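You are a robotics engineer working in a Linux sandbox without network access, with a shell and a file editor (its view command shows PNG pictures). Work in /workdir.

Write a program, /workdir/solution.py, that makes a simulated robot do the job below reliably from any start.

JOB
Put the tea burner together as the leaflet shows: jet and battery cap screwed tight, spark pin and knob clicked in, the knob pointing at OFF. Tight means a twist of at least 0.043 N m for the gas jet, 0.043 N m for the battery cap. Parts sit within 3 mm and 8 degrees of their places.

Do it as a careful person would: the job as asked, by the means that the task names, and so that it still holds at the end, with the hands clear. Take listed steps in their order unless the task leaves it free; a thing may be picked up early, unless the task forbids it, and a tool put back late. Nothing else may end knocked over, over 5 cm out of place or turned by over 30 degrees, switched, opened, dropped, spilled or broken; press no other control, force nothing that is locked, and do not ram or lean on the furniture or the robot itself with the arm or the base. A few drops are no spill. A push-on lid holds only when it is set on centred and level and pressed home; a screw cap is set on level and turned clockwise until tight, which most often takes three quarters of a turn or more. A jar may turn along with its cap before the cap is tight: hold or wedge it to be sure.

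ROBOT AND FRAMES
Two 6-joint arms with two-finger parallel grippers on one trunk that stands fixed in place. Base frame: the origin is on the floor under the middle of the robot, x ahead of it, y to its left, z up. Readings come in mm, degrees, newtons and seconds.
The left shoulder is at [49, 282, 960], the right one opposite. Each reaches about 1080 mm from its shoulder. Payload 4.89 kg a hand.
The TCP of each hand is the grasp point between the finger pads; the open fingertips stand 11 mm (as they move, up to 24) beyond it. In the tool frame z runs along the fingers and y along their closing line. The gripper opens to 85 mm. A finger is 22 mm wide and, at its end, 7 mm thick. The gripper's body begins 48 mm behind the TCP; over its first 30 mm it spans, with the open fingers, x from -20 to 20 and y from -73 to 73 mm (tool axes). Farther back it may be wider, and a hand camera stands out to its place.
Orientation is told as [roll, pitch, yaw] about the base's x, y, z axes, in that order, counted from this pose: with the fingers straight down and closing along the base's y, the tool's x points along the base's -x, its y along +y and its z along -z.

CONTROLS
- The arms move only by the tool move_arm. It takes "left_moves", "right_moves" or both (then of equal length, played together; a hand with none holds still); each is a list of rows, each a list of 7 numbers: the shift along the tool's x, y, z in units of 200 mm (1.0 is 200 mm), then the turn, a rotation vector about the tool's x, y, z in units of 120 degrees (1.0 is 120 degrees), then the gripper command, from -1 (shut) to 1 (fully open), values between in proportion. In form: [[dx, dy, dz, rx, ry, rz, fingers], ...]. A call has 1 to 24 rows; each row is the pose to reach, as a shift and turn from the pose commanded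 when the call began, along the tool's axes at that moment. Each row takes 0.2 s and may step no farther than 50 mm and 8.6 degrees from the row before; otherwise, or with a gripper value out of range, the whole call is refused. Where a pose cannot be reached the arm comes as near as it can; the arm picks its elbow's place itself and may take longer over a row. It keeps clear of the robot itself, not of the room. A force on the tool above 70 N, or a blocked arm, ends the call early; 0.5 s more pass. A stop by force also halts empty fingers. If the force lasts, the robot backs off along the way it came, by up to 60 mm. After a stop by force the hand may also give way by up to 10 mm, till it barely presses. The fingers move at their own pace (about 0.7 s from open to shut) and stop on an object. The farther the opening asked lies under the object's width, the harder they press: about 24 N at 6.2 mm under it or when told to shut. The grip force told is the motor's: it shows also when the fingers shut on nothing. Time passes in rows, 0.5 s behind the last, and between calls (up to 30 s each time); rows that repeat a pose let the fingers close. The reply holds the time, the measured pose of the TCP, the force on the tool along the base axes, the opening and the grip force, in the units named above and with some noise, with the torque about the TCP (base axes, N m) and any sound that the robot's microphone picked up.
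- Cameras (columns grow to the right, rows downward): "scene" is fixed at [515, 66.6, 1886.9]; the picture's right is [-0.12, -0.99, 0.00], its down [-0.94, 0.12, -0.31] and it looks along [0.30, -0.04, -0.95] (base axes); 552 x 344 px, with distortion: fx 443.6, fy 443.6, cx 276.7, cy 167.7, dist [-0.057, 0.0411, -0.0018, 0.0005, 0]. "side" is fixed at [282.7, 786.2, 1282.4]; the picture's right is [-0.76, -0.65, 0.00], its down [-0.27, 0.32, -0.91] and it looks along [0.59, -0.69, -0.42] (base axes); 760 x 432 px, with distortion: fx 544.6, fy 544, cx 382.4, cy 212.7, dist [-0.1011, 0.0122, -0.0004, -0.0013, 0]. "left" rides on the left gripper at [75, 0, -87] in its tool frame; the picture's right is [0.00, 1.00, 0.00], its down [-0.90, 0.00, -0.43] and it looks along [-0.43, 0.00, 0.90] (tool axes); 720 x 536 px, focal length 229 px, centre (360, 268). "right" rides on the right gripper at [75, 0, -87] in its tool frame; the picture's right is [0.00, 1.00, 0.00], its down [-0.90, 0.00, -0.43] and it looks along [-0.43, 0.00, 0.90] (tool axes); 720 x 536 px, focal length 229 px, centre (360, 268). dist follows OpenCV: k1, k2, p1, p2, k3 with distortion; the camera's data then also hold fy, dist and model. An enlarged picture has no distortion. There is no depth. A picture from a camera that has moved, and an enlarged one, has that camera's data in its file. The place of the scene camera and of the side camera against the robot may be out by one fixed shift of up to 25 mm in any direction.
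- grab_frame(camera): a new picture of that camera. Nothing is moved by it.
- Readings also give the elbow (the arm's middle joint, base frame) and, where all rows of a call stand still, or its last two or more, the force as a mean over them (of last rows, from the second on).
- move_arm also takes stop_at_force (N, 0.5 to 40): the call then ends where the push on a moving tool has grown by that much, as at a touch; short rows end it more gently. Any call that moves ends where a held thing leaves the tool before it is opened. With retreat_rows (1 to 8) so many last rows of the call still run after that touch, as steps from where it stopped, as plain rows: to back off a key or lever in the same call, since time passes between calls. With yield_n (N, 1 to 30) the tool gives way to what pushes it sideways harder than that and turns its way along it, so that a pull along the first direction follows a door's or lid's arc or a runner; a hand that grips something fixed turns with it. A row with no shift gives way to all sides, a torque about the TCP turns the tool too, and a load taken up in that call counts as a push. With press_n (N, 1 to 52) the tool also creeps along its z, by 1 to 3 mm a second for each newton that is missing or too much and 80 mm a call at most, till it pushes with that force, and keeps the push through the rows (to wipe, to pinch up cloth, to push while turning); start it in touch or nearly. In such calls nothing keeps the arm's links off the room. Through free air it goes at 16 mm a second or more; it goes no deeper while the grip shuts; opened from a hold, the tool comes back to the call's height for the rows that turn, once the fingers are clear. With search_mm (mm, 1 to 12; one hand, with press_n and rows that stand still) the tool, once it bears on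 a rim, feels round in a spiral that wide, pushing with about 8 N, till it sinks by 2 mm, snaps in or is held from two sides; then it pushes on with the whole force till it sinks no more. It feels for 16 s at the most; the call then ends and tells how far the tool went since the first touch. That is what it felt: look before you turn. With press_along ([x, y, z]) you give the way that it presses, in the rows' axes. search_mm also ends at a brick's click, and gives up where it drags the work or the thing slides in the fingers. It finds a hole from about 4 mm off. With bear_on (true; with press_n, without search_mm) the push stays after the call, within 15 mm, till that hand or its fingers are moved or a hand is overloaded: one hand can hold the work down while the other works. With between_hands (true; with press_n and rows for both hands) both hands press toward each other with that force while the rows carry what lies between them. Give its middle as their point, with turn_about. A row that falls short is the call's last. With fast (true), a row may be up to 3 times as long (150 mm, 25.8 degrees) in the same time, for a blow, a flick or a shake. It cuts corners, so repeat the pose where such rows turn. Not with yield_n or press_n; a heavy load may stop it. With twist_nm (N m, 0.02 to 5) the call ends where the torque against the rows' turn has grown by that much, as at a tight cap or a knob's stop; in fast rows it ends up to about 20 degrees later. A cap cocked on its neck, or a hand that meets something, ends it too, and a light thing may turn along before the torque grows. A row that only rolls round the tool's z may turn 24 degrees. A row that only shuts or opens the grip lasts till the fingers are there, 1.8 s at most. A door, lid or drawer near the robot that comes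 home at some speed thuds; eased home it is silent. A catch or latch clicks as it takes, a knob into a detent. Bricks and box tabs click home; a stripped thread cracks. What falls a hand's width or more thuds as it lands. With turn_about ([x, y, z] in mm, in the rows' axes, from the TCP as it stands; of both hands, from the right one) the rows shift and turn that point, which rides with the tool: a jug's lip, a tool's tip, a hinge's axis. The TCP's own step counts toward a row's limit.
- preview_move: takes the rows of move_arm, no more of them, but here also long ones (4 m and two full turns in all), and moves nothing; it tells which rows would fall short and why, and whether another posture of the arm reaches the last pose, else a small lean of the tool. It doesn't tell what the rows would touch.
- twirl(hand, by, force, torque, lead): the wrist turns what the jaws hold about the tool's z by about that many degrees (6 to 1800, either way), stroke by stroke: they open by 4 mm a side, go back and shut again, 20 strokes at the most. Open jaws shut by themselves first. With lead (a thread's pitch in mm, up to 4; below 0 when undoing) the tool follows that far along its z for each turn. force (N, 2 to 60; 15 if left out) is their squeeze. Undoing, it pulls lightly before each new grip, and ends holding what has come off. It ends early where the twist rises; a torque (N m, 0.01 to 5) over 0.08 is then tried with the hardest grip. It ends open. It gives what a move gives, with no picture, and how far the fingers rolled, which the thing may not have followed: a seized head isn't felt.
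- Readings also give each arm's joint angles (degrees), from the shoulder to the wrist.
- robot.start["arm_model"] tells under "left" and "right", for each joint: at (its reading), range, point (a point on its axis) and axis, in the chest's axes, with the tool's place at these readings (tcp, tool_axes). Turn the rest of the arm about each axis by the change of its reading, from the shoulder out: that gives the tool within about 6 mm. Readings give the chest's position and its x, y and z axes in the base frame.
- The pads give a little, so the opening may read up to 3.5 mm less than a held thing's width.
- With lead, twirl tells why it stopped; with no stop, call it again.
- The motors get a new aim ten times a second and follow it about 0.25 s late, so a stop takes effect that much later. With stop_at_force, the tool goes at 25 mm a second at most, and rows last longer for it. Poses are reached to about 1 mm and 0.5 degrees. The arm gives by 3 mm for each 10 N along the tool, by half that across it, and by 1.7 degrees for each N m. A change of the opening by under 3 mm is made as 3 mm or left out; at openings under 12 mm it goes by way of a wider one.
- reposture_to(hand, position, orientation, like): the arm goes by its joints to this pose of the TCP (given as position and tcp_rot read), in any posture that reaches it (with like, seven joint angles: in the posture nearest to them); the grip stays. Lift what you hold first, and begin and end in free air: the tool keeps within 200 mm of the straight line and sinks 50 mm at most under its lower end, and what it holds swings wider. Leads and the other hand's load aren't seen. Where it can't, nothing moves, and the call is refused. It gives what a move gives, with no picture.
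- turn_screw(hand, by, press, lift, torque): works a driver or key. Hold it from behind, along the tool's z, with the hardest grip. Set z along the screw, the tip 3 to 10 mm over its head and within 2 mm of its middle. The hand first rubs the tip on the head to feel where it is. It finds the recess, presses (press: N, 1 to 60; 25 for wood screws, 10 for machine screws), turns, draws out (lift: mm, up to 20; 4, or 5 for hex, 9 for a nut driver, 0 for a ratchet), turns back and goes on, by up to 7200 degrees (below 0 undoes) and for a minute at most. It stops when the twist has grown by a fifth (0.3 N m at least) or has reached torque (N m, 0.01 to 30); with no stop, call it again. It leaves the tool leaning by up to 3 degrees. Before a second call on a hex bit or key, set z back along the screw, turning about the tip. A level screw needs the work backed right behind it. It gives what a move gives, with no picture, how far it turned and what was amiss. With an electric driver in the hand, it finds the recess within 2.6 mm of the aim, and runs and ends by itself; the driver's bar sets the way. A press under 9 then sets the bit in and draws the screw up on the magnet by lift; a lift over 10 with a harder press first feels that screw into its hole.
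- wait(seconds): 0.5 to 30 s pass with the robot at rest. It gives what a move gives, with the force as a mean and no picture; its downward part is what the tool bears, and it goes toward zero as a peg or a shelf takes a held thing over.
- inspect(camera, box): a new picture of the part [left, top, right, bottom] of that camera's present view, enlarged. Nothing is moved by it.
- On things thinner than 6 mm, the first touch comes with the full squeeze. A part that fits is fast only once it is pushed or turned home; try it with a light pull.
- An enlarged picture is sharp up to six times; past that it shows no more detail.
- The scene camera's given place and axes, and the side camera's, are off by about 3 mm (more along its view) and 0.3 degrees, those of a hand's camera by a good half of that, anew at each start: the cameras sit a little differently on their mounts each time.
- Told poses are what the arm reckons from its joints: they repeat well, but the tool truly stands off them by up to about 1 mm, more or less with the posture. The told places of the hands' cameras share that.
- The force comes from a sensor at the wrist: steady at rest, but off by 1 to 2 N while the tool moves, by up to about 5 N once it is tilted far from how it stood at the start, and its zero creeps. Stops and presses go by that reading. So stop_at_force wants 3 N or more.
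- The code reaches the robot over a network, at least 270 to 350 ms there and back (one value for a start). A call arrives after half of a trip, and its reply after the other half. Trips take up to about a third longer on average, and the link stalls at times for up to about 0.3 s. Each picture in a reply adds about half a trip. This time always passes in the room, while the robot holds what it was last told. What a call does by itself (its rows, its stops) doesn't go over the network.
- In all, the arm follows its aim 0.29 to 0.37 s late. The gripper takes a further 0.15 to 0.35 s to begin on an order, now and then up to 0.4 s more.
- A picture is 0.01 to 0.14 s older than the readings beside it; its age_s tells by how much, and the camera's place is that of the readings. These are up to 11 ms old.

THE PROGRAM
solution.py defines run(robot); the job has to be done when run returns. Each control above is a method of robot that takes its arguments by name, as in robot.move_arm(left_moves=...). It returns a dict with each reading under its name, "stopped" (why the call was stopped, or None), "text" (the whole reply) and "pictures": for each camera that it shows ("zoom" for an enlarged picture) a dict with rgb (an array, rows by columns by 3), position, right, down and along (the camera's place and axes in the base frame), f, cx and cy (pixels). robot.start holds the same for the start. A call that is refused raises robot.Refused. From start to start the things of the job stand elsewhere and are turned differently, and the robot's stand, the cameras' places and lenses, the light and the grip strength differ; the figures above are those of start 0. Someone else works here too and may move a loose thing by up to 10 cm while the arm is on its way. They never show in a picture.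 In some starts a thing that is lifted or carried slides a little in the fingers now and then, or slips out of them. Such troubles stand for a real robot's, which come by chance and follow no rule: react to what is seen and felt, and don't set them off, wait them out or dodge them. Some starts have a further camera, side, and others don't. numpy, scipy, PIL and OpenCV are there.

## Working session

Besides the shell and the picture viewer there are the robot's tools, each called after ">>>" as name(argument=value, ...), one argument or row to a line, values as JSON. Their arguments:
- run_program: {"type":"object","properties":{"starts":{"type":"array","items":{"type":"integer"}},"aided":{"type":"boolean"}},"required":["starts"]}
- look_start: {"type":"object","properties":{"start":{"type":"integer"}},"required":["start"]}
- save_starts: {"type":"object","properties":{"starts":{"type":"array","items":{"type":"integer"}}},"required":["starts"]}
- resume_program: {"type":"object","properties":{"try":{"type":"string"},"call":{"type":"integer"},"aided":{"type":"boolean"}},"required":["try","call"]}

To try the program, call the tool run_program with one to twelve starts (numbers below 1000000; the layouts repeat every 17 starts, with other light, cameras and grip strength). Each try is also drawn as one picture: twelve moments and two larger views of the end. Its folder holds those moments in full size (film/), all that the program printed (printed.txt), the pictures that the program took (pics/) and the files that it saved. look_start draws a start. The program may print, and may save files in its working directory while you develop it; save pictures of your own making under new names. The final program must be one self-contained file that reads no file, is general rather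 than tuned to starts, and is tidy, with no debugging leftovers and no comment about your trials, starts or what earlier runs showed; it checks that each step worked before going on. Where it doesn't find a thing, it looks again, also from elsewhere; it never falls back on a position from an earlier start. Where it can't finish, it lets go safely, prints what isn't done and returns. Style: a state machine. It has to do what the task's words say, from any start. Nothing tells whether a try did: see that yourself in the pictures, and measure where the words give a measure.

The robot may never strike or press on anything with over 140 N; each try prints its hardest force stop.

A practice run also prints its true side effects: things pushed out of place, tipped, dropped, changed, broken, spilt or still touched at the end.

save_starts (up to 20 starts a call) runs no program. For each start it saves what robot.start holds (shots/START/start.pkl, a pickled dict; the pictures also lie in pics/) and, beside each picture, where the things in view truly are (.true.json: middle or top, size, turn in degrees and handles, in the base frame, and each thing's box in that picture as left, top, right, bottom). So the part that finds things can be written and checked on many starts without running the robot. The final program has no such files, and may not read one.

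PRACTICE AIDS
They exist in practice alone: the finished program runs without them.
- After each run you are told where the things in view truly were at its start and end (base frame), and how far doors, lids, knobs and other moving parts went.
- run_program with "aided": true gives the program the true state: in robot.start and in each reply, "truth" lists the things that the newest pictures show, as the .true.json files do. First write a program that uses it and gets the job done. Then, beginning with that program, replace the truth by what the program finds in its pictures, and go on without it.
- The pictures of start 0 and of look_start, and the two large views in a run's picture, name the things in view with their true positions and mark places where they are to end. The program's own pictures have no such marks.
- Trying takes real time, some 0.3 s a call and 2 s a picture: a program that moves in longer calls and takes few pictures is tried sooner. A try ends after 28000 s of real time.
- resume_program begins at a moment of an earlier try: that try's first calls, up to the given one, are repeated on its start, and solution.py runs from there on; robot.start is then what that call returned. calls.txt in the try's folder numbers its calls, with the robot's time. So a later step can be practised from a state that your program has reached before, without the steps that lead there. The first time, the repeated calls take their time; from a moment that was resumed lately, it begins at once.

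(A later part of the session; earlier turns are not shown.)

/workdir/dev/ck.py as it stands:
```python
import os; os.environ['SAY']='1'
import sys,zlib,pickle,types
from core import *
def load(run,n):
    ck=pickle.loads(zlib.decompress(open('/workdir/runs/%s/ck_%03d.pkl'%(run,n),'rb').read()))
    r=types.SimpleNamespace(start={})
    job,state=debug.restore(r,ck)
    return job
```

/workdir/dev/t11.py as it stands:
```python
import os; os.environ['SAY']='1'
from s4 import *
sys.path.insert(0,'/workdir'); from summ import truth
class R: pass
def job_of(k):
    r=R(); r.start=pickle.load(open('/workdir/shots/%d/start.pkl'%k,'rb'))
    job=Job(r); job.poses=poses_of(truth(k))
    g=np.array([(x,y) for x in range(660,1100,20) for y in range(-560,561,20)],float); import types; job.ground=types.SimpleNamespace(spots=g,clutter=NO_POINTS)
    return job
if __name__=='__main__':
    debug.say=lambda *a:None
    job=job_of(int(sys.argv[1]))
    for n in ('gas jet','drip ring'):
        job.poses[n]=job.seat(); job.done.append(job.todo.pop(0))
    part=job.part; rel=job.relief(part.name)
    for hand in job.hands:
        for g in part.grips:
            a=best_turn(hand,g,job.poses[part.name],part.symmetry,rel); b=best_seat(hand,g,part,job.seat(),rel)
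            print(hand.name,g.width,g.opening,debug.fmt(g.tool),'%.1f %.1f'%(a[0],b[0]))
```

```bash
cd /workdir/dev; cat p5*.py p8*.py; cat u9.py u10.py u11.py
```

```text
# ---------------------------------------------------------------- the gripper and the arm

WIDE_OPEN = 85.0
SHUT = 0.0
PAD = 11.0
CRUISE = 80.0


def tip_reach(opening):
    """How far the fingertips stand beyond the TCP."""
    return math.sqrt(57.5 ** 2 - (opening / 2 - 5.65) ** 2) - 32.8


def lattice(x0, x1, y0, y1, z0, z1, step):
    """Points on the faces of a box."""
    spans = [np.linspace(a, b, math.ceil(abs(b - a) / step) + 1) for a, b in ((x0, x1), (y0, y1), (z0, z1))]
    points = np.stack(np.meshgrid(*spans), -1).reshape(-1, 3)
    return points[np.any((points == [x0, y0, z0]) | (points == [x1, y1, z1]), axis=1)]


@functools.lru_cache(64)
def gripper_points(opening, step):
    """The gripper in the tool frame; the farther from the tips, the coarser."""
    inner, tip = opening / 2, tip_reach(opening)
    finger = np.vstack([
        lattice(-PAD, PAD, inner, inner + 7, tip - 37, tip, step),
        lattice(-7.5, 7.5, inner + 7, inner + 13.5, tip - 25, tip - 7, step * 1.5),
        lattice(-7.5, 7.5, inner + 7, inner + 16, tip - 40, tip - 25, step * 1.5),
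        lattice(-19, 19, inner, inner + 19, tip - 55, tip - 36, step * 2),
        lattice(-19, 19, inner / 2, inner + 30, tip - 70, tip - 48, step * 2),
        *[lattice(-15, 15, y - 5, y + 5, z - 5, z + 5, step * 2)
          for y, z in spaced((inner + 25.6, tip - 51), (57 + inner / 8, -63 - 0.55 * inner), 6) if z > -56]])
    return np.vstack([finger, finger * [1, -1, 1], lattice(-20, 20, -70, 70, -95, -48, step * 3)])


HOUSING = np.vstack([
    *[circle(40, z, 20) for z in range(-95, -300, -30)],
    lattice(-55, -37, -18, 18, -120, -80, 18), lattice(58, 98, -17, 17, -120, -81, 12)])


def pad_edges(opening):
    """The edges of the finger pads that the hand's own camera sees."""
    inner, tip = opening / 2, tip_reach(opening) - 0.5
    lines = [((PAD, inner + y, tip - 35), (PAD, inner + y, tip - 5)) for y in (1.7, 6.8)] + [
        ((PAD, inner + 1.7, tip - 37), (PAD, inner + 6.8, tip - 37)),
        ((10, inner, tip - 1.3), (10, inner + 6.8, tip - 1.3)),
        ((-7, inner, tip), (7, inner, tip)),
        ((-PAD, inner, tip - 35), (-PAD, inner, tip - 5))]
    edges = np.vstack([edge_line(*np.multiply(line, [1, side, 1]), -UP, -UP) for line in lines for side in (-1, 1)])
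    return Shape().add(edges[:, 0], GREY, edges)


def rows_between(a, b, length=45.0, angle=8.0):
    """How many rows it takes from pose a to pose b."""
    return max(norm(b[:3, 3] - a[:3, 3]) / length, norm(turn_of(inv(a) @ b)) / angle)


def between(a, b, share):
    pose = a @ turn(*turn_of(inv(a) @ b) * share)
    pose[:3, 3] = a[:3, 3] + share * (b[:3, 3] - a[:3, 3])
    return pose


def paced(path, length=45.0, angle=8.0):
    """Evenly spaced rows along a path of poses, without its first."""
    marks = np.cumsum([0.0] + [rows_between(a, b, length, angle) + 1e-9 for a, b in zip(path, path[1:])])
    at = np.interp(np.linspace(0, marks[-1], math.ceil(marks[-1]) + 1)[1:], marks, range(len(path)))
    first = np.minimum(at.astype(int), len(path) - 2)
    return [between(path[k], path[k + 1], t - k) for k, t in zip(first, at)]


def raised(pose, height):
    return shift(z=height) @ pose


class Readings:
    """The robot, with the newest of each of its readings."""

    def __init__(self, robot):
        self.robot = robot
        self.latest = dict(robot.start)
        self.heard = ''

    def call(self, control, **arguments):
        reply = getattr(self.robot, control)(**arguments)
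        self.latest.update(reply)
        self.heard += str(reply.get('heard', ''))
        debug.called(control, arguments, reply) #DBG
        return reply


class Hand:
    """One arm with its gripper and its camera; `aim` and `asked` are the pose and the opening last commanded."""

    ARM, WRIST, TOOL, SIDESTEP = 817.0, 100.0, 242.0, 134.0

    def __init__(self, readings, name):
        self.readings, self.name = readings, name
        self.base = np.add(readings.latest['chest position'], readings.latest['arm_model'][name]['point'][0])
        self.side = math.copysign(1.0, self.base[1])
        self.aim, self.asked = self.pose, WIDE_OPEN
        picture = readings.latest['pictures'][name]
        camera = shift(*picture['position'])
        camera[:3, :3] = np.transpose([picture['right'], picture['down'], picture['along']])
        self.mount = inv(self.pose) @ camera
        self.lens = View(picture, camera)
        self.calibrate(self.lens.toward(self.pose))

    def calibrate(self, view):
        """Finds where the camera truly sits from how it sees the finger pads."""
        seen, score = fit_shape([view], pad_edges(self.opening), self.pose, motions_of(self.pose, x=5, y=5, z=6), 3)
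        if score > 0.45:
            self.mount = inv(seen) @ self.pose @ self.mount
        debug.say('calibrated', self.name, self.mount[:3, 3], score) #DBG

    def reading(self, key):
        return self.readings.latest[f'{self.name}_{key}']

    @property
    def pose(self):
        roll, pitch, yaw = self.reading('tcp_rot')
        return shift(*self.reading('position')) @ turn(z=yaw) @ turn(y=pitch) @ turn(x=roll) @ FINGERS_DOWN

    @property
    def opening(self):
        return float(self.reading('grip_width'))

    @property
    def force(self):
        return np.array(self.reading('wrist_force'), float)

    def bearing(self, points):
        """The heading of the arm's plane, in radians, with the wrist at these points."""
        x, y = np.moveaxis(points[..., :2] - self.base[:2], -1, 0)
        return np.arctan2(y, x) + self.side * np.arcsin(self.SIDESTEP / np.maximum(np.hypot(x, y), 200))

    def posture(self, poses):
        """For tool poses: the reach to spare, the last joint's angle, and the places of the wrist's joints."""
        x, z = poses[..., :3, 0], poses[..., :3, 2]
        third = poses[..., :3, 3] - self.TOOL * z
        bearing = self.bearing(third)
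        across = np.stack([-np.sin(bearing), np.cos(bearing), 0 * bearing], -1)
        link = unit(np.cross(z, across))
        second = third - self.WRIST * link
        first = second + self.side * self.SIDESTEP * across
        roll = np.degrees(np.arctan2((np.cross(x, link) * z).sum(-1), -(link * x).sum(-1)))
        return self.ARM - np.linalg.norm(first - self.base, axis=-1), roll, np.stack([first, second, third], -2)

    def within_reach(self, pose, spare=6.0):
        """The pose, drawn toward the shoulder as far as need be."""
        short = max(spare - self.posture(pose)[0], 0.0)
        return shift(*unit((self.base - pose[:3, 3]) * [1, 1, 0]) * short * 1.1) @ pose

    def blend(self, start, goal):
        """Poses from start to goal that turn the way the last joint allows."""
        leans, yaws = [], []
        for pose in (start, goal):
            lean = swing(-UP, pose[:3, 2])
            _, roll, wrist = self.posture(pose)
            nearest = math.degrees(self.bearing(wrist[2])) - roll
            leans.append(turn_of(lean))
            yaws.append(nearest + wrap(heading(-(inv(lean) @ pose)[:3, 0]) - nearest))
        count = 2 + math.ceil(max(rows_between(start, goal, 15, 5), abs(yaws[1] - yaws[0]) / 8))
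        return [shift(*place) @ turn(*lean) @ turn(z=yaw) @ FINGERS_DOWN for place, lean, yaw in zip(
            np.linspace(start[:3, 3], goal[:3, 3], count), np.linspace(*leans, count), np.linspace(*yaws, count))]

    def rows(self, poses):
        """The arguments of a move through these poses."""
        fingers, rows = float(np.clip(2 * self.asked / WIDE_OPEN - 1, -1, 1)), []
        for step in inv(self.aim) @ np.array(poses):
            rows.append([*map(float, step[:3, 3] / 200), *map(float, turn_of(step) / 120), fingers])
        return {f'{self.name}_moves': rows}

    def can_follow(self, poses):
        """Whether the arm could run through these poses without falling short."""
        try:
            return 'fall short' not in self.readings.call('preview_move', **self.rows(some(poses, 24)))['text']
        except self.readings.robot.Refused:
            return True

    def play(self, poses, opening=None, **options):
        """Runs the tool through the poses, a row for each. Returns whether it was stopped or fell short."""
        self.asked = self.asked if opening is None else opening
        pace = (140, 24) if options.get('fast') else (49, 8.5)
        while len(poses):
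            poses = paced([self.aim, poses[0]], *pace) + list(poses[1:])
            count = next((k for k, pose in enumerate(poses[:24]) if norm(turn_of(inv(self.aim) @ pose)) > 165), 24)
            now, poses = poses[:count], poses[count:]
            try:
                stopped = self.readings.call('move_arm', **self.rows(now), **options)['stopped']
            except self.readings.robot.Refused:
                debug.say('REFUSED') #DBG
                return True
            astray = rows_between(self.pose, now[-1], 10, 6)
            self.aim = self.pose if stopped or astray > 0.5 or 'press_n' in options else now[-1]
            if stopped or astray > 1:
                return True
        return False

    def go(self, *goals, opening=None, **options):
        return self.play(paced([self.pose, *goals]), opening, **options)

    def set_fingers(self, opening):
        self.play([self.aim], opening)

    def rise(self, height):
        return self.go(self.within_reach(raised(self.pose, height), 2))

    def push(self, rise, force):
        """Moves slowly up or down till the load has grown by the force. Returns whether it did."""
        return self.play(paced([self.pose, raised(self.pose, rise)], max(1.5, abs(rise) / 23)), stop_at_force=force)

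    def feel_round(self):
        """Bears lightly straight down, feeling for the way in."""
        self.play([self.aim] * 3, press_n=8, search_mm=4, press_along=[float(k) for k in -self.pose[2, :3]])

    def route(self, start, goal, relief, load=NO_POINTS, fast=False):
        """Rows that rise, cross over everything in the way, and come straight down on the goal."""
        bulk = np.vstack([gripper_points(round(self.opening), 4), gripper_points(round(self.asked), 4), HOUSING, load])
        path = self.blend(start, goal)
        for _ in range(2):
            path = [path[0], *map(self.within_reach, path[1:-1]), path[-1]]
            poses = np.array(path)
            from_ends = np.min([np.linalg.norm((poses - end)[:, :2, 3], axis=1) for end in (start, goal)], 0)
            heights = poses[:, 2, 3]
            clearance = heights + (poses[:, 2, :3] @ bulk.T).min(1) - relief.table
            wanted = np.minimum(2 * from_ends, CRUISE)
            lifts = np.maximum(relief.overlap(poses, bulk, ROOMY) + 14, wanted - clearance).clip(0)
            path = [raised(pose, lift) for pose, lift in zip(path, arch(heights + lifts) - heights)]
        pace = (70, 15) if fast else (45, 8)
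        rise, descent = ([*paced(ends, *pace)] if rows_between(*ends) > 0.02 else []
                         for ends in ([start, path[0]], [path[-1], goal]))
        across = paced(path, *pace)
        return rise + rise[-1:] + across + across[-1:] + descent + descent[-1:]

    def travel(self, goal, relief, load=NO_POINTS, opening=None):
        """Goes to a pose over everything in the way. Returns whether it was stopped."""
        fast = len(load) == 0
        self.asked = self.asked if opening is None else opening
        stopped = self.play(self.route(self.pose, goal, relief, load, fast), **({'fast': True} if fast else {}))
        self.aim = self.pose
        return stopped

    def look(self, points=None, margin=8.0):
        """A picture from this hand, enlarged round the points."""
        camera = self.pose @ self.mount
        frame = np.array([self.lens.width, self.lens.height], float)
        middle, size = frame / 2, frame
        if points is not None:
            local = moved(inv(camera), points)
            scale = self.lens.focal / np.maximum(local[:, 2:], 20)
            low = np.clip(frame / 2 + (scale * (local[:, :2] - margin)).min(0), 0, frame)
            high = np.clip(frame / 2 + (scale * (local[:, :2] + margin)).max(0), 0, frame)
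            size = frame * max(((high - low) / frame).max(), 1 / 6)
            middle = np.clip((low + high) / 2, size / 2, frame - size / 2)
        corners = [int(round(edge)) for edge in (*middle - size / 2, *middle + size / 2)]
        picture = self.readings.call('inspect', camera=self.name, box=corners)['pictures']['zoom']
        view = View(picture, camera, moved(self.pose, gripper_points(round(self.opening), 1.2)))
        debug.looked(self, view) #DBG
        return view


def arch(heights):
    """The lowest curve over the heights that never sags."""
    heights = np.array(heights, float)
    for a in range(len(heights)):
        for b in range(a + 2, len(heights)):
            heights[a:b + 1] = np.maximum(heights[a:b + 1], np.linspace(heights[a], heights[b], b - a + 1))
    return heights


# ---------------------------------------------------------------- finding a part that may lie any way

class Clues:
    """The paints and edges in a picture that the known things do not account for."""

    BINS = 8

    def __init__(self, view, colour, ground, known, near):
        clouds = [moved(pose, SHAPES[name].points) for name, pose in known.items()]
        self.view = view = view.toward(shift(*near), clouds)
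        self.scale = float(view.focal / view.project(near)[1])
        paints = paint_maps(view, colour)
        self.paints = np.array([paints[paint] for paint in sorted(paints)])
        foreign = ground.foreign_in(view) & (self.marked(np.vstack(clouds), 3) == 0)
        for paint, layer in enumerate(self.paints):
            alike = np.vstack([cloud[SHAPES[name].paint == paint] for cloud, name in zip(clouds, known)])
            layer *= ~foreign * (1 - 0.7 * self.marked(alike, 1.5))
        grain = max(self.scale / 2, 1)
        tones = [cv2.GaussianBlur(view.tone, (0, 0), blur) for blur in (grain - 0.7, 3 * grain)]
        sharp, soft = np.array([[cv2.Sobel(tone, cv2.CV_32F, *order) for order in ((1, 0), (0, 1))] for tone in tones])
        slopes = (sharp - soft) * grain * (np.hypot(*sharp) > np.hypot(*soft))
        dx, dy = np.take_along_axis(slopes, np.hypot(*slopes).argmax(2)[None, ..., None], 3)[..., 0]
        edges = cv2.Canny((dx * 1000).astype(np.int16), (dy * 1000).astype(np.int16), 170, 340, L2gradient=True) > 0
        outlines = [view.visible_edges(SHAPES[name], pose)[:, 0] for name, pose in known.items()]
        edges &= foreign + self.marked(np.vstack(outlines), 1.5) + self.marked(view.fingers, 0.5) == 0
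        across = np.degrees(np.arctan2(dy, dx))
        blanks = [~edges | (np.abs(wrap(across - a, 180)) > 24) for a in np.arange(self.BINS) * 180 / self.BINS + 90]
        self.gaps = [cv2.distanceTransform(np.uint8(mask), cv2.DIST_L2, 3).clip(0, 999) / self.scale for mask in blanks]
        self.nearness = None

    def marked(self, points, margin):
        """The pixels within the margin round these points."""
        pixels, depth = self.view.project(points)
        columns, rows = np.rint(pixels[self.view.inside(pixels) & (depth > 1)]).astype(int).T
        mask = np.zeros((self.view.height, self.view.width), np.uint8)
        mask[rows, columns] = 1
        return cv2.dilate(mask, np.ones((2 * math.ceil(margin * self.scale) + 1,) * 2, np.uint8))

    def soften(self, tolerance):
        """Sets how near an edge must lie; edges count for less where they are dense."""
        near = [np.exp(-0.5 * (gap / tolerance) ** 2) for gap in self.gaps]
        width = int(12 * tolerance * self.scale)
        self.nearness = np.array([layer - cv2.blur(layer, (width, width)) for layer in near])

    def sample(self, points):
        """The rows and columns of points, and whether each is in sight."""
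        view = self.view
        pixels, depth = view.project(points)
        seen = view.inside(pixels)
        columns, rows = np.moveaxis((pixels + 0.5).astype(int) * seen[..., None], -1, 0)
        nearest = view.screen[(rows / view.cell).astype(int), (columns / view.cell).astype(int)]
        return rows, columns, seen & (depth < nearest + 8)

    def weigh(self, poses, points, paint, edges):
        """For each pose, the sums of the paint that is found, the paint in sight, and the same for edges."""
        rows, columns, seen = self.sample(riding(poses, points))
        painted = (self.paints[paint, rows, columns] * seen).sum(1), seen.sum(1) / len(points)
        eyes = riding(inv(poses), self.view.eye[None]).astype(np.float32)[:, 0]
        first, second = (eyes @ edges[:, k].T > (edges[:, 0] * edges[:, k]).sum(1) for k in (2, 3))
        weight = (first ^ second) + (first & second) * np.float32(0.5) * ((edges[:, 2] * edges[:, 3]).sum(1) < 0.8)
        places, ahead = riding(poses, edges[:, 0]), riding(poses, edges[:, 0] + edges[:, 1])
        dx, dy = np.moveaxis(self.view.project(ahead)[0] - self.view.project(places)[0], -1, 0)
        rows, columns, seen = self.sample(places)
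        near = self.nearness[np.rint(np.arctan2(dy, dx) * self.BINS / np.pi).astype(int) % self.BINS, rows, columns]
        share = seen * weight / (weight.sum(1, keepdims=True) + 1e-6)
        return np.array([painted[0] / len(points), painted[1], (near * share).sum(1), share.sum(1)])


def faceted(shape):
    """A shape's edges, with its round walls broken into facets."""
    edges = [shape.edges]
    for frame, (r0, z0), (r1, z1) in shape.walls:
        normals = [moved(turn(z=a), [z1 - z0, 0, r0 - r1]) for a in (-15, 15)]
        line = edge_line([r0, 0, z0], [r1, 0, z1], *normals)
        edges += [moved_edges(frame @ turn(z=a), line) for a in range(0, 360, 30)]
    return np.vstack(edges)


def hunt(clues, shape, relief, zones, dead_ends=()):
    """The likeliest poses of a shape: many are tried, and the best are shaken into place.

    A zone is a place, how far round it to try, and how many poses to try there.
    """
    dice = np.random.default_rng(len(dead_ends))
    chosen = dice.choice(len(shape.points), 60)
    points, paint = shape.points[chosen] - shape.middle, shape.paint[chosen]
    edges = moved_edges(shift(*-shape.middle), dice.permutation(faceted(shape))[:160])
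    radius = np.linalg.norm(points, axis=1).mean()

    def scores(poses):
        painted, seen, edged, outlined = sum(clue.weigh(poses, points, paint, edges) for clue in clues)
        fresh = np.prod([np.linalg.norm(poses[:, :2, 3] - place[:2], axis=1) > 30 for place in dead_ends], 0)
        return (0.25 + painted / (seen + 0.3)) * (0.1 + edged / (outlined + 0.3)) * fresh

    def best(poses, count, apart):
        chunks = np.array_split(poses, len(poses) // 3000 + 1)
        poses = poses[np.argsort(-np.concatenate([scores(chunk) for chunk in chunks]))]
        kinds = np.rint(np.column_stack([poses[:, :3, 3], 1.5 * radius * poses[:, :3, 2]]) / apart)
        return poses[np.sort(np.unique(kinds, axis=0, return_index=True)[1])[:count]]

    places = np.vstack([dice.normal(place[:2], spread, (tries, 2)) for place, spread, tries in zones])
    angles = dice.uniform(0, [360, 180, 360], (len(places), 3))
    angles[::2, 1] = dice.normal(0, 18, len(angles[::2]))
    poses = np.tile(np.eye(4), (len(places), 1, 1))
    poses[:, :2, 3], poses[:, :3, :3] = places, Rotation.from_euler('zyz', angles, degrees=True).as_matrix()
    poses[:, 2, 3] = relief.overlap(poses, edges[:, 0], 0)
    for tolerance, kept in ((5, 1000), (3.5, 400), (2.5, 200), (1.8, 100), (1.2, 50), (0.8, 30)):
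        for clue in clues:
            clue.soften(max(tolerance * min(radius / 20, 1), 1 / clue.scale))
        for _ in range(3):
            poses = best(poses, kept, 2 * tolerance + 2)
            shaken = np.repeat(poses, 4000 // kept, 0)
            sizes = tolerance * dice.uniform(0.1, 1.2, (len(shaken), 1))
            turns = Rotation.from_rotvec(dice.normal(0, 1 / radius, (len(shaken), 3)) * sizes)
            shaken[:, :3, :3] = turns.as_matrix() @ shaken[:, :3, :3]
            shaken[:, :3, 3] += dice.normal(0, 1, (len(shaken), 3)) * sizes
            shaken[:, 2, 3] += relief.gap(shaken, edges[:, 0])
            poses = np.vstack([poses, shaken])
    return list(best(poses, 5, radius) @ shift(*-shape.middle))


def levelled(part, pose, relief):
    """A pose made exact where it is close to one in which the part rests on a flat top."""
    shape = part.shape
    for rest in (np.eye(4), part.rest):
        level = turn(z=heading(pose[:3, 2])) @ rest
        if math.radians(angle_between(pose[:3, 2], level[:3, 2])) * breadth(shape.at(rest)) < 5:
            pose = turned_about(pose, moved(pose, shape.middle), swing(pose[:3, 2], level[:3, 2]))
    rise = relief.overlap(pose, shape.points, 0)
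    return raised(pose, rise) if abs(rise) < 5 else pose


def make_out(clues, part, relief, lead):
    """How a part lies near a first guess, and how well pictures from close by bear that out."""
    shape, views, found = part.shape, [clue.view for clue in clues], []

    def weigh(pose):
        pose, score = fit_shape(views, shape, pose, motions_of(x=2, y=2, z=2, a=5, b=5, c=5), 3)
        length = sum(len(view.visible_edges(shape, pose)) for view in views)
        upright = tilt_of(pose) < 45
        if tilt_of(pose) < 90 or not part.reversible:
            found.append(((score - 0.3) * length * (1.15 if upright else 1.0), score, pose))

    for pose in (lead, *hunt(clues, shape, relief, [(moved(lead, shape.middle), 6 + breadth(shape) / 10, 25000)])):
        weigh(pose)
        weigh(pose @ turned_about(np.eye(4), shape.middle, turn(x=180)))
    _, score, pose = max(found, key=lambda entry: entry[0], default=(0.0, 0.0, lead))
    return pose, score
from ck import *
import glob
debug.say=lambda *a:None
def view_from(r):
    p=dict(r['picture']); p['rgb']=cv2.imdecode(p['rgb'],1)
    return View(p,r['camera'],moved(r['tool'],gripper_points(round(r['opening']),1.2)))
def sights(pat):
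    for run in sorted(glob.glob('/workdir/runs/'+pat)):
        for f in sorted(glob.glob(run+'/view_*.pkl')):
            r=pickle.load(open(f,'rb')); n=r['n']
            if not any(x[0]=='held' for x in r['fits']): continue
            try: w=pickle.load(open(run+'/view_%03d.pkl'%(n+1),'rb')); job=load(run.split('/')[-1],n-1)
            except Exception as e: continue
            if not any(x[0]=='wide' for x in w['fits']): continue
            yield run.split('/')[-1],n,job,r,w
if __name__=='__main__':
    ims=[]
    for run,n,job,r,w in sights('03[013]_*'):
        if job.todo[0] not in('battery','knob collar'): continue
        B=[x for x in r['fits'] if x[0]=='mate'][0][2]; v=view_from(w)
        if moved(inv(B),v.eye)[0]>-200: continue
        Y,Z=np.meshgrid(np.arange(125,-125,-0.2),np.arange(80,-5,-0.2))
        px=v.project(moved(B,np.stack([0*Y-169.3,Y,Z],-1)))[0].astype(np.float32)
        im=cv2.remap(v.rgb[...,::-1].copy(),px[...,0],px[...,1],cv2.INTER_CUBIC)
        for z in range(0,80,10): cv2.line(im,(0,(80-z)*5),(25,(80-z)*5),(0,255,0)); cv2.putText(im,str(z),(28,(80-z)*5+4),0,.4,(0,255,0))
        for y in range(-120,121,10): cv2.line(im,((125-y)*5,0),((125-y)*5,15),(0,255,0)); cv2.putText(im,str(y),((125-y)*5-10,28),0,.35,(0,255,0))
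        ims.append(im); print(run,n,moved(inv(B),v.eye).round())
    ims=ims[::max(1,len(ims)//3)][:3]; cv2.imwrite('/tmp/m.png',np.vstack(ims))
from u9 import *
import core,time
OLD=SHAPES['body']
shell=prism(GREY, rounded(-169.3, 100.7, -115, 115, 12.5), 8, DECK, 1.4, upright_edges=False)
def variant(label,bottom):
    s=Shape(OLD)
    if not bottom: s.edges=s.edges[np.abs(s.edges[:,0,2]-8)>0.01]
    if label:
        c=[(-169.3,y,z) for y,z in ((-100,24),(100,24),(100,54),(-100,54))]
        for a,b in zip(c,c[1:]+c[:1]): s.add(edges=edge_line(a,b,(-1,0,0),(-1,0,0)))
    return s
V={'old':OLD,'lab':variant(1,1),'lab-bot':variant(1,0),'-bot':variant(0,0)}
out=[]; k=int(sys.argv[1]); rng=np.random.default_rng(k)
for i,(run,n,job,r,w) in enumerate(sights('0[23]*_*')):
    if i%2!=k or int(run[:3])<23: continue
    part=PARTS[job.todo[0]]; wide=view_from(w); close=view_from(r)
    held=[x for x in r['fits'] if x[0] in('held','slid')][-1][2]
    ref=[x for x in w['fits']+r['fits'] if x[1]=='body'][-1][2].copy(); ref[2,3]=job.poses['body'][2,3]
    job.update('body',ref); past=job.clouds('body')+[moved(held,part.shape.points)]; focus=ref@part.seat
    vw,vc=wide.toward(focus,past),close.toward(focus,past)
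    for size in (1,6):
        a=rng.uniform(0,6.28); prior=turned_about(shift(size*np.cos(a),size*np.sin(a))@ref,focus[:3,3],turn(z=rng.uniform(-1,1)*size/5)); res={}
        for name,S in V.items():
            B,s=fit_shape([vw],S,prior,motions_of(x=8,y=8,c=1.6,z=.3),2,focus[:3,3]); e=(B@part.seat-focus)[:2,3]
            res[name]=(norm(e),s)
        out.append((run,n,part.name,size,res))
pickle.dump(out,open('/tmp/tr%d.pkl'%k,'wb'))
import pickle,numpy as np
O=sum((pickle.load(open('/tmp/tr%d.pkl'%k,'rb')) for k in(0,1)),[]); print(len(O))
for name in O[0][4]:
    for size in (1,6):
        e=np.array([o[4][name] for o in O if o[3]==size]); print(name,size,'>2.5:',(e[:,0]>2.5).sum(),'>4:',(e[:,0]>4).sum(),'med %.2f p90 %.2f'%tuple(np.percentile(e[:,0],[50,90])),'score p1 %.2f med %.2f'%tuple(np.percentile(e[:,1],[1,50])))
for o in O:
    if max(v[0] for v in o[4].values())>3: print(o[:4],{k:'%.1f/%.2f'%v for k,v in o[4].items()})
```

```bash
cd /workdir/dev; mkdir -p old/v32; cp p*.py old/v32/; cat ed.py; cat u7.py; cat sv2.py; cat ck.py; cat dbg.py
```

```text
def edit(f,*pairs):
    s=open('/workdir/dev/'+f).read()
    for a,b in pairs:
        assert s.count(a)==1,(f,a,s.count(a))
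        s=s.replace(a,b)
    open('/workdir/dev/'+f,'w').write(s)
from t11 import *
import json
r=R(); r.start=pickle.load(open('/workdir/shots/201/start.pkl','rb')); job=Job(r); hand=job.hands[1]
def cam(p):
    c=shift(*p['position']); c[:3,:3]=Rotation.from_matrix(np.transpose([p['right'],p['down'],p['along']])).as_matrix(); return c
told=inv(hand.pose)@cam(r.start['pictures']['right'])
def view_of(n,opening=13.9):
    p=json.load(open('/workdir/runs/032_start201/pics/%03d_zoom.json'%n)); p['rgb']=cv2.imread('/workdir/runs/032_start201/pics/%03d_zoom.png'%n)[...,::-1]
    tool=cam(p)@inv(told)
    return View(p,tool@hand.mount,moved(tool,gripper_points(round(opening),1.2))),tool
part=PARTS['battery']; grip=part.grips[0]
if __name__=='__main__':
  ims=[]
  for n in (267,274,281):
    view,tool=view_of(n); expected=tool@inv(grip.tool); print(n,debug.fmt(tool),debug.fmt(expected))
    pinch=moved(tool,[0,0,tip_reach(14.2)-5]); close=view.toward(expected)
    a,sa=fit_shape([close],part.shape,expected,motions_of(expected,x=1.5,b=3,z=0.5,y=0.4,a=2,c=2),2,pinch)
    b,sb=fit_shape([close],part.shape,expected,motions_of(tool,x=9,z=9,b=16,y=0.5,a=3,c=3),3,pinch)
    print('  firm',debug.fmt(a),sa,'\n  slid',debug.fmt(b),sb)
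    B=shift(881,-174,739.5)@turn(z=1.3)
    im=np.ascontiguousarray(view.rgb[::-1,::-1,::-1]); debug.draw(im,view,'battery',a); debug.draw(im,view,'battery',b,(0,0,255))
    focus=B@part.seat; past=[moved(a,part.shape.points)]+[moved(B@p.seat,p.shape.points) for k,p in list(PARTS.items())[:10]]
    for v,reach in ((view_of(n+1)[0],8),(view,2)):
        B,s=fit_shape([v.toward(focus,past)],BODY,B,motions_of(x=reach,y=reach,c=reach/5,z=0.3),2,focus[:3,3]); print('  body',debug.fmt(B),s,debug.fmt(B@part.seat))
    debug.draw(im,view,'body',B,(255,255,0)); ims.append(im)
  cv2.imwrite('/tmp/m.png',np.hstack(ims[:2]))
from sv import *
part=int(sys.argv[1])
for i,(k,V,P) in enumerate(surveys()):
    if i%2!=part: continue
    log={}
    debug.say=lambda _,n,sc:log.__setitem__(n,sc)
    S=Survey(V,740,{}); S.find(['body']); S.find(['block',*PARTS]); out=[]
    for n in P:
        if n not in S.poses: out.append(n+' MISSING'); continue
        d=norm(mid(n,S.poses[n])-mid(n,P[n])); sc=log[n]+[0]
        dy=wrap(heading(S.poses[n][:3,0])-heading(P[n][:3,0]),360/len(PARTS[n].symmetry) if n in PARTS else 360) if n in('body','block','drip ring','gas knob','pan support','trivet') else 0
        if d>4.5 or sc[0]<0.2 or sc[1]>0.6*sc[0] or abs(dy)>8: out.append('%s d%d y%d %s'%(n,d,dy,sc[:2]))
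    G=Ground(S); print(k,'L%d'%(k%17),len(G.spots),' | '.join(out),flush=True)
import os; os.environ['SAY']='1'
import sys,zlib,pickle,types
from core import *
def load(run,n):
    ck=pickle.loads(zlib.decompress(open('/workdir/runs/%s/ck_%03d.pkl'%(run,n),'rb').read()))
    r=types.SimpleNamespace(start={})
    job,state=debug.restore(r,ck)
    return job
import pickle, time, types, os
class Debug:
    lenient=False
    def __init__(s): s.n=0; s.t=0; s.k=0; s.views=[]; s.truth={}; s.quiet=False; s.sb=[]
    def fmt(s,a):
        if isinstance(a,np.ndarray) and a.shape==(4,4): return '[%.1f %.1f %.1f | yaw %.1f tilt %.1f]'%(*a[:3,3],heading(a[:3,0] if tilt_of(a)<80 or tilt_of(a)>100 else a[:3,2]),tilt_of(a))
        if isinstance(a,np.ndarray): return str(np.round(a,1).tolist())
        if isinstance(a,(float,np.floating)): return '%.2f'%a
        return str(a)
    def say(s,*a):
        if a[0]=='SETBACK' and 'anew' not in a[2] and 'otherwise' not in a[2]: s.sb.append('%d %s: %s'%(s.n,a[1].split()[-1],a[2].replace('it was ','').replace('it ','')[:16]))
        line='%3d %5.1f '%(s.n,s.t)+' '.join(map(s.fmt,a))
        if os.environ.get('SAY'): print(line)
        else:
            with open('log.txt','a') as f: f.write(line+'\n')
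    def called(s,control,args,reply):
        s.n+=1; s.t=reply.get('time',s.t)
        for t in reply.get('truth') or []: s.truth[t['name']]=t
        if control in('inspect','grab_frame'): return
        if control=='preview_move': return s.say('    preview',reply['text'][:600].replace('\n',' | '))
        h='left' if 'left_moves' in args or args.get('hand')=='left' else 'right'
        opts={k:(np.round(v,2).tolist() if isinstance(v,list) else v) for k,v in args.items() if 'moves' not in k and k!='hand'}
        extra=[l for l in reply['text'].split('\n') if l and not l.startswith(('left_','right_','chest','time','truth')) and 'joints allow a turn' not in l]
        s.say('    >',h[0],len(args.get(h+'_moves',[])),opts or '',reply[h+'_position'],reply[h+'_tcp_rot'],'F',reply[h+'_wrist_force'],'T',reply[h+'_torque'],'w',reply[h+'_grip_width'],reply[h+'_gripper_force'],' | '.join(extra)[:420])
    def looked(s,hand,view):
        view.tag=s.n
        c=np.eye(4); c[:3,:3]=view.axes.T; c[:3,3]=view.eye
        s.views.append(dict(n=s.n,hand=hand.name,camera=c,tool=hand.pose,opening=hand.opening,fits=[],picture=dict(rgb=cv2.imencode('.png',view.rgb)[1],f=view.focal,cx=view.centre[0]+.5,cy=view.centre[1]+.5),truth=dict(s.truth)))
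        view.rec=dict(r=s.views[-1],im=np.clip(view.rgb[::-1,::-1,::-1]*1.25,0,255).astype(np.uint8).copy(),line=0)
    def draw(s,im,view,name,p,col=(0,255,0)):
        v=view if np.ndim(view.screen) else view.toward(p)
        for u in [view.width-1,view.height-1]-view.project(v.visible_edges(SHAPES[name],p)[:,0])[0]:
            cv2.circle(im,(int(u[0]*16),int(u[1]*16)),10,col,-1,cv2.LINE_AA,4)
    def fitted(s,view,label,name,p,score,before):
        s.say(label.upper(),name,p,score,'moved',(p-before)[:3,3],'turn',turn_of(p@inv(before)))
        c=view.rec; r=c['r']; r['fits'].append((label,name,p,score,before)); pickle.dump(r,open('view_%03d.pkl'%r['n'],'wb'))
        s.draw(c['im'],view,name,p,{'mate':(255,255,0),'wide':(255,255,0),'slid':(0,0,255),'neighbour':(255,255,0)}.get(label,(0,255,0))); c['line']+=1
        cv2.putText(c['im'],'%d %s %s %.2f'%(r['n'],label,name,score),(5,26*c['line']),0,0.8,(0,255,255),2); cv2.imwrite('fit_%03d.jpg'%r['n'],c['im'])
    def surveyed(s,views,survey):
        ims=[]
        for v,r in zip(views,s.views[-len(views):]):
            im=v.rgb[::-1,::-1,::-1].copy(); pickle.dump(r,open('view_%03d.pkl'%r['n'],'wb'))
            for n,p in survey.poses.items():
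                if n!='body' or True: s.draw(im,v,n,p)
            ims.append(im)
        cv2.imwrite('survey_%03d.jpg'%s.n,np.hstack(ims))
        s.say('SURVEY',*[x for n,p in survey.poses.items() for x in (n,p[:2,3].round())])
    def planned(s,m):
        d=lambda p:'%s spare %d roll %d'%(s.fmt(p),*m.hand.posture(p)[:2])
        s.say('PLAN',m.part.name,round(m.cost,1),m.hand.name,'final' if m.final else 'VIA','w',m.grip.width,m.grip.opening,'pick',d(m.source@m.grip.tool),'place',d(m.target@m.grip.tool))
    def screwed(s,*a): pass
    def verdict(s,job):
        if 'truth' not in job.readings.robot.start: return
        s.truth={}; job.readings.call('grab_frame',camera='scene'); T=s.truth; b=T['tea burner body']
        B=shift(*b['centre'][:2],740)@turn(z=b['yaw']+90)@shift(21.7); bad=[]
        for n,p in PARTS.items():
            t=T.get({'trivet':'tea pan trivet'}.get(n,n))
            if t is None: bad.append(n+'?'); continue
            e=moved(inv(B@p.seat),[*t['centre'][:2],t['foot_top_z'][0]]); y=wrap(t['yaw']-b['yaw'],360/len(p.symmetry)) if len(p.symmetry)<5 else 0
            if norm(e[:2])>2.6 or abs(e[2])>1.3 or t['tilt']>3 or abs(y)>3: bad.append('%s %s yaw %d tilt %d'%(n,e.round(1),y,t['tilt']) if n in job.done else '-')
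        print('VERDICT',bad or 'ok','setbacks',' / '.join(s.sb))
    def entered(s,job,state):
        s.say('== '+state.__name__)
        d={k:v for k,v in job.__dict__.items() if k not in('readings','hands','move')}
        m=job.move; d['ground']=job.ground and job.ground.__dict__
        ck=dict(job=d,state=state.__name__,n=s.n,t=s.t,latest={k:v for k,v in job.readings.latest.items() if k not in('pictures','truth')},
            hands=[dict({k:v for k,v in h.__dict__.items() if k not in('readings','lens')},lens=(h.lens.width,h.lens.height,h.lens.focal)) for h in job.hands],
            move=m and dict(m.__dict__,hand=job.hands.index(m.hand),grip=m.grip.__dict__,part=m.part.name))
        try:
            if s.n!=getattr(s,'saved',-1): open('ck_%03d.pkl'%s.n,'wb').write(__import__('zlib').compress(pickle.dumps(ck)))
        except Exception as e: s.say('CKFAIL',e)
        s.saved=s.n
    def restore(s,robot,ck):
        job=Job.__new__(Job); job.__dict__.update(ck['job']); s.n,s.t=ck['n'],ck['t']
        if job.ground: g=Ground.__new__(Ground); g.__dict__.update(job.ground); job.ground=g
        job.readings=Readings(robot); job.readings.latest={**ck['latest'],**robot.start}; job.hands=[]
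        for d in ck['hands']:
            h=Hand.__new__(Hand); h.__dict__.update(d); h.readings=job.readings; h.lens=types.SimpleNamespace(**dict(zip(('width','height','focal'),d['lens']))); job.hands.append(h); h.__dict__.setdefault('aim',h.pose)
        m=ck['move']; job.move=m and Move(**dict(m,hand=job.hands[m['hand']],grip=Grip(**m['grip']),part=PARTS.get(m['part'],BLOCK)))
        return job,getattr(job,ck['state'])
debug=Debug()
```

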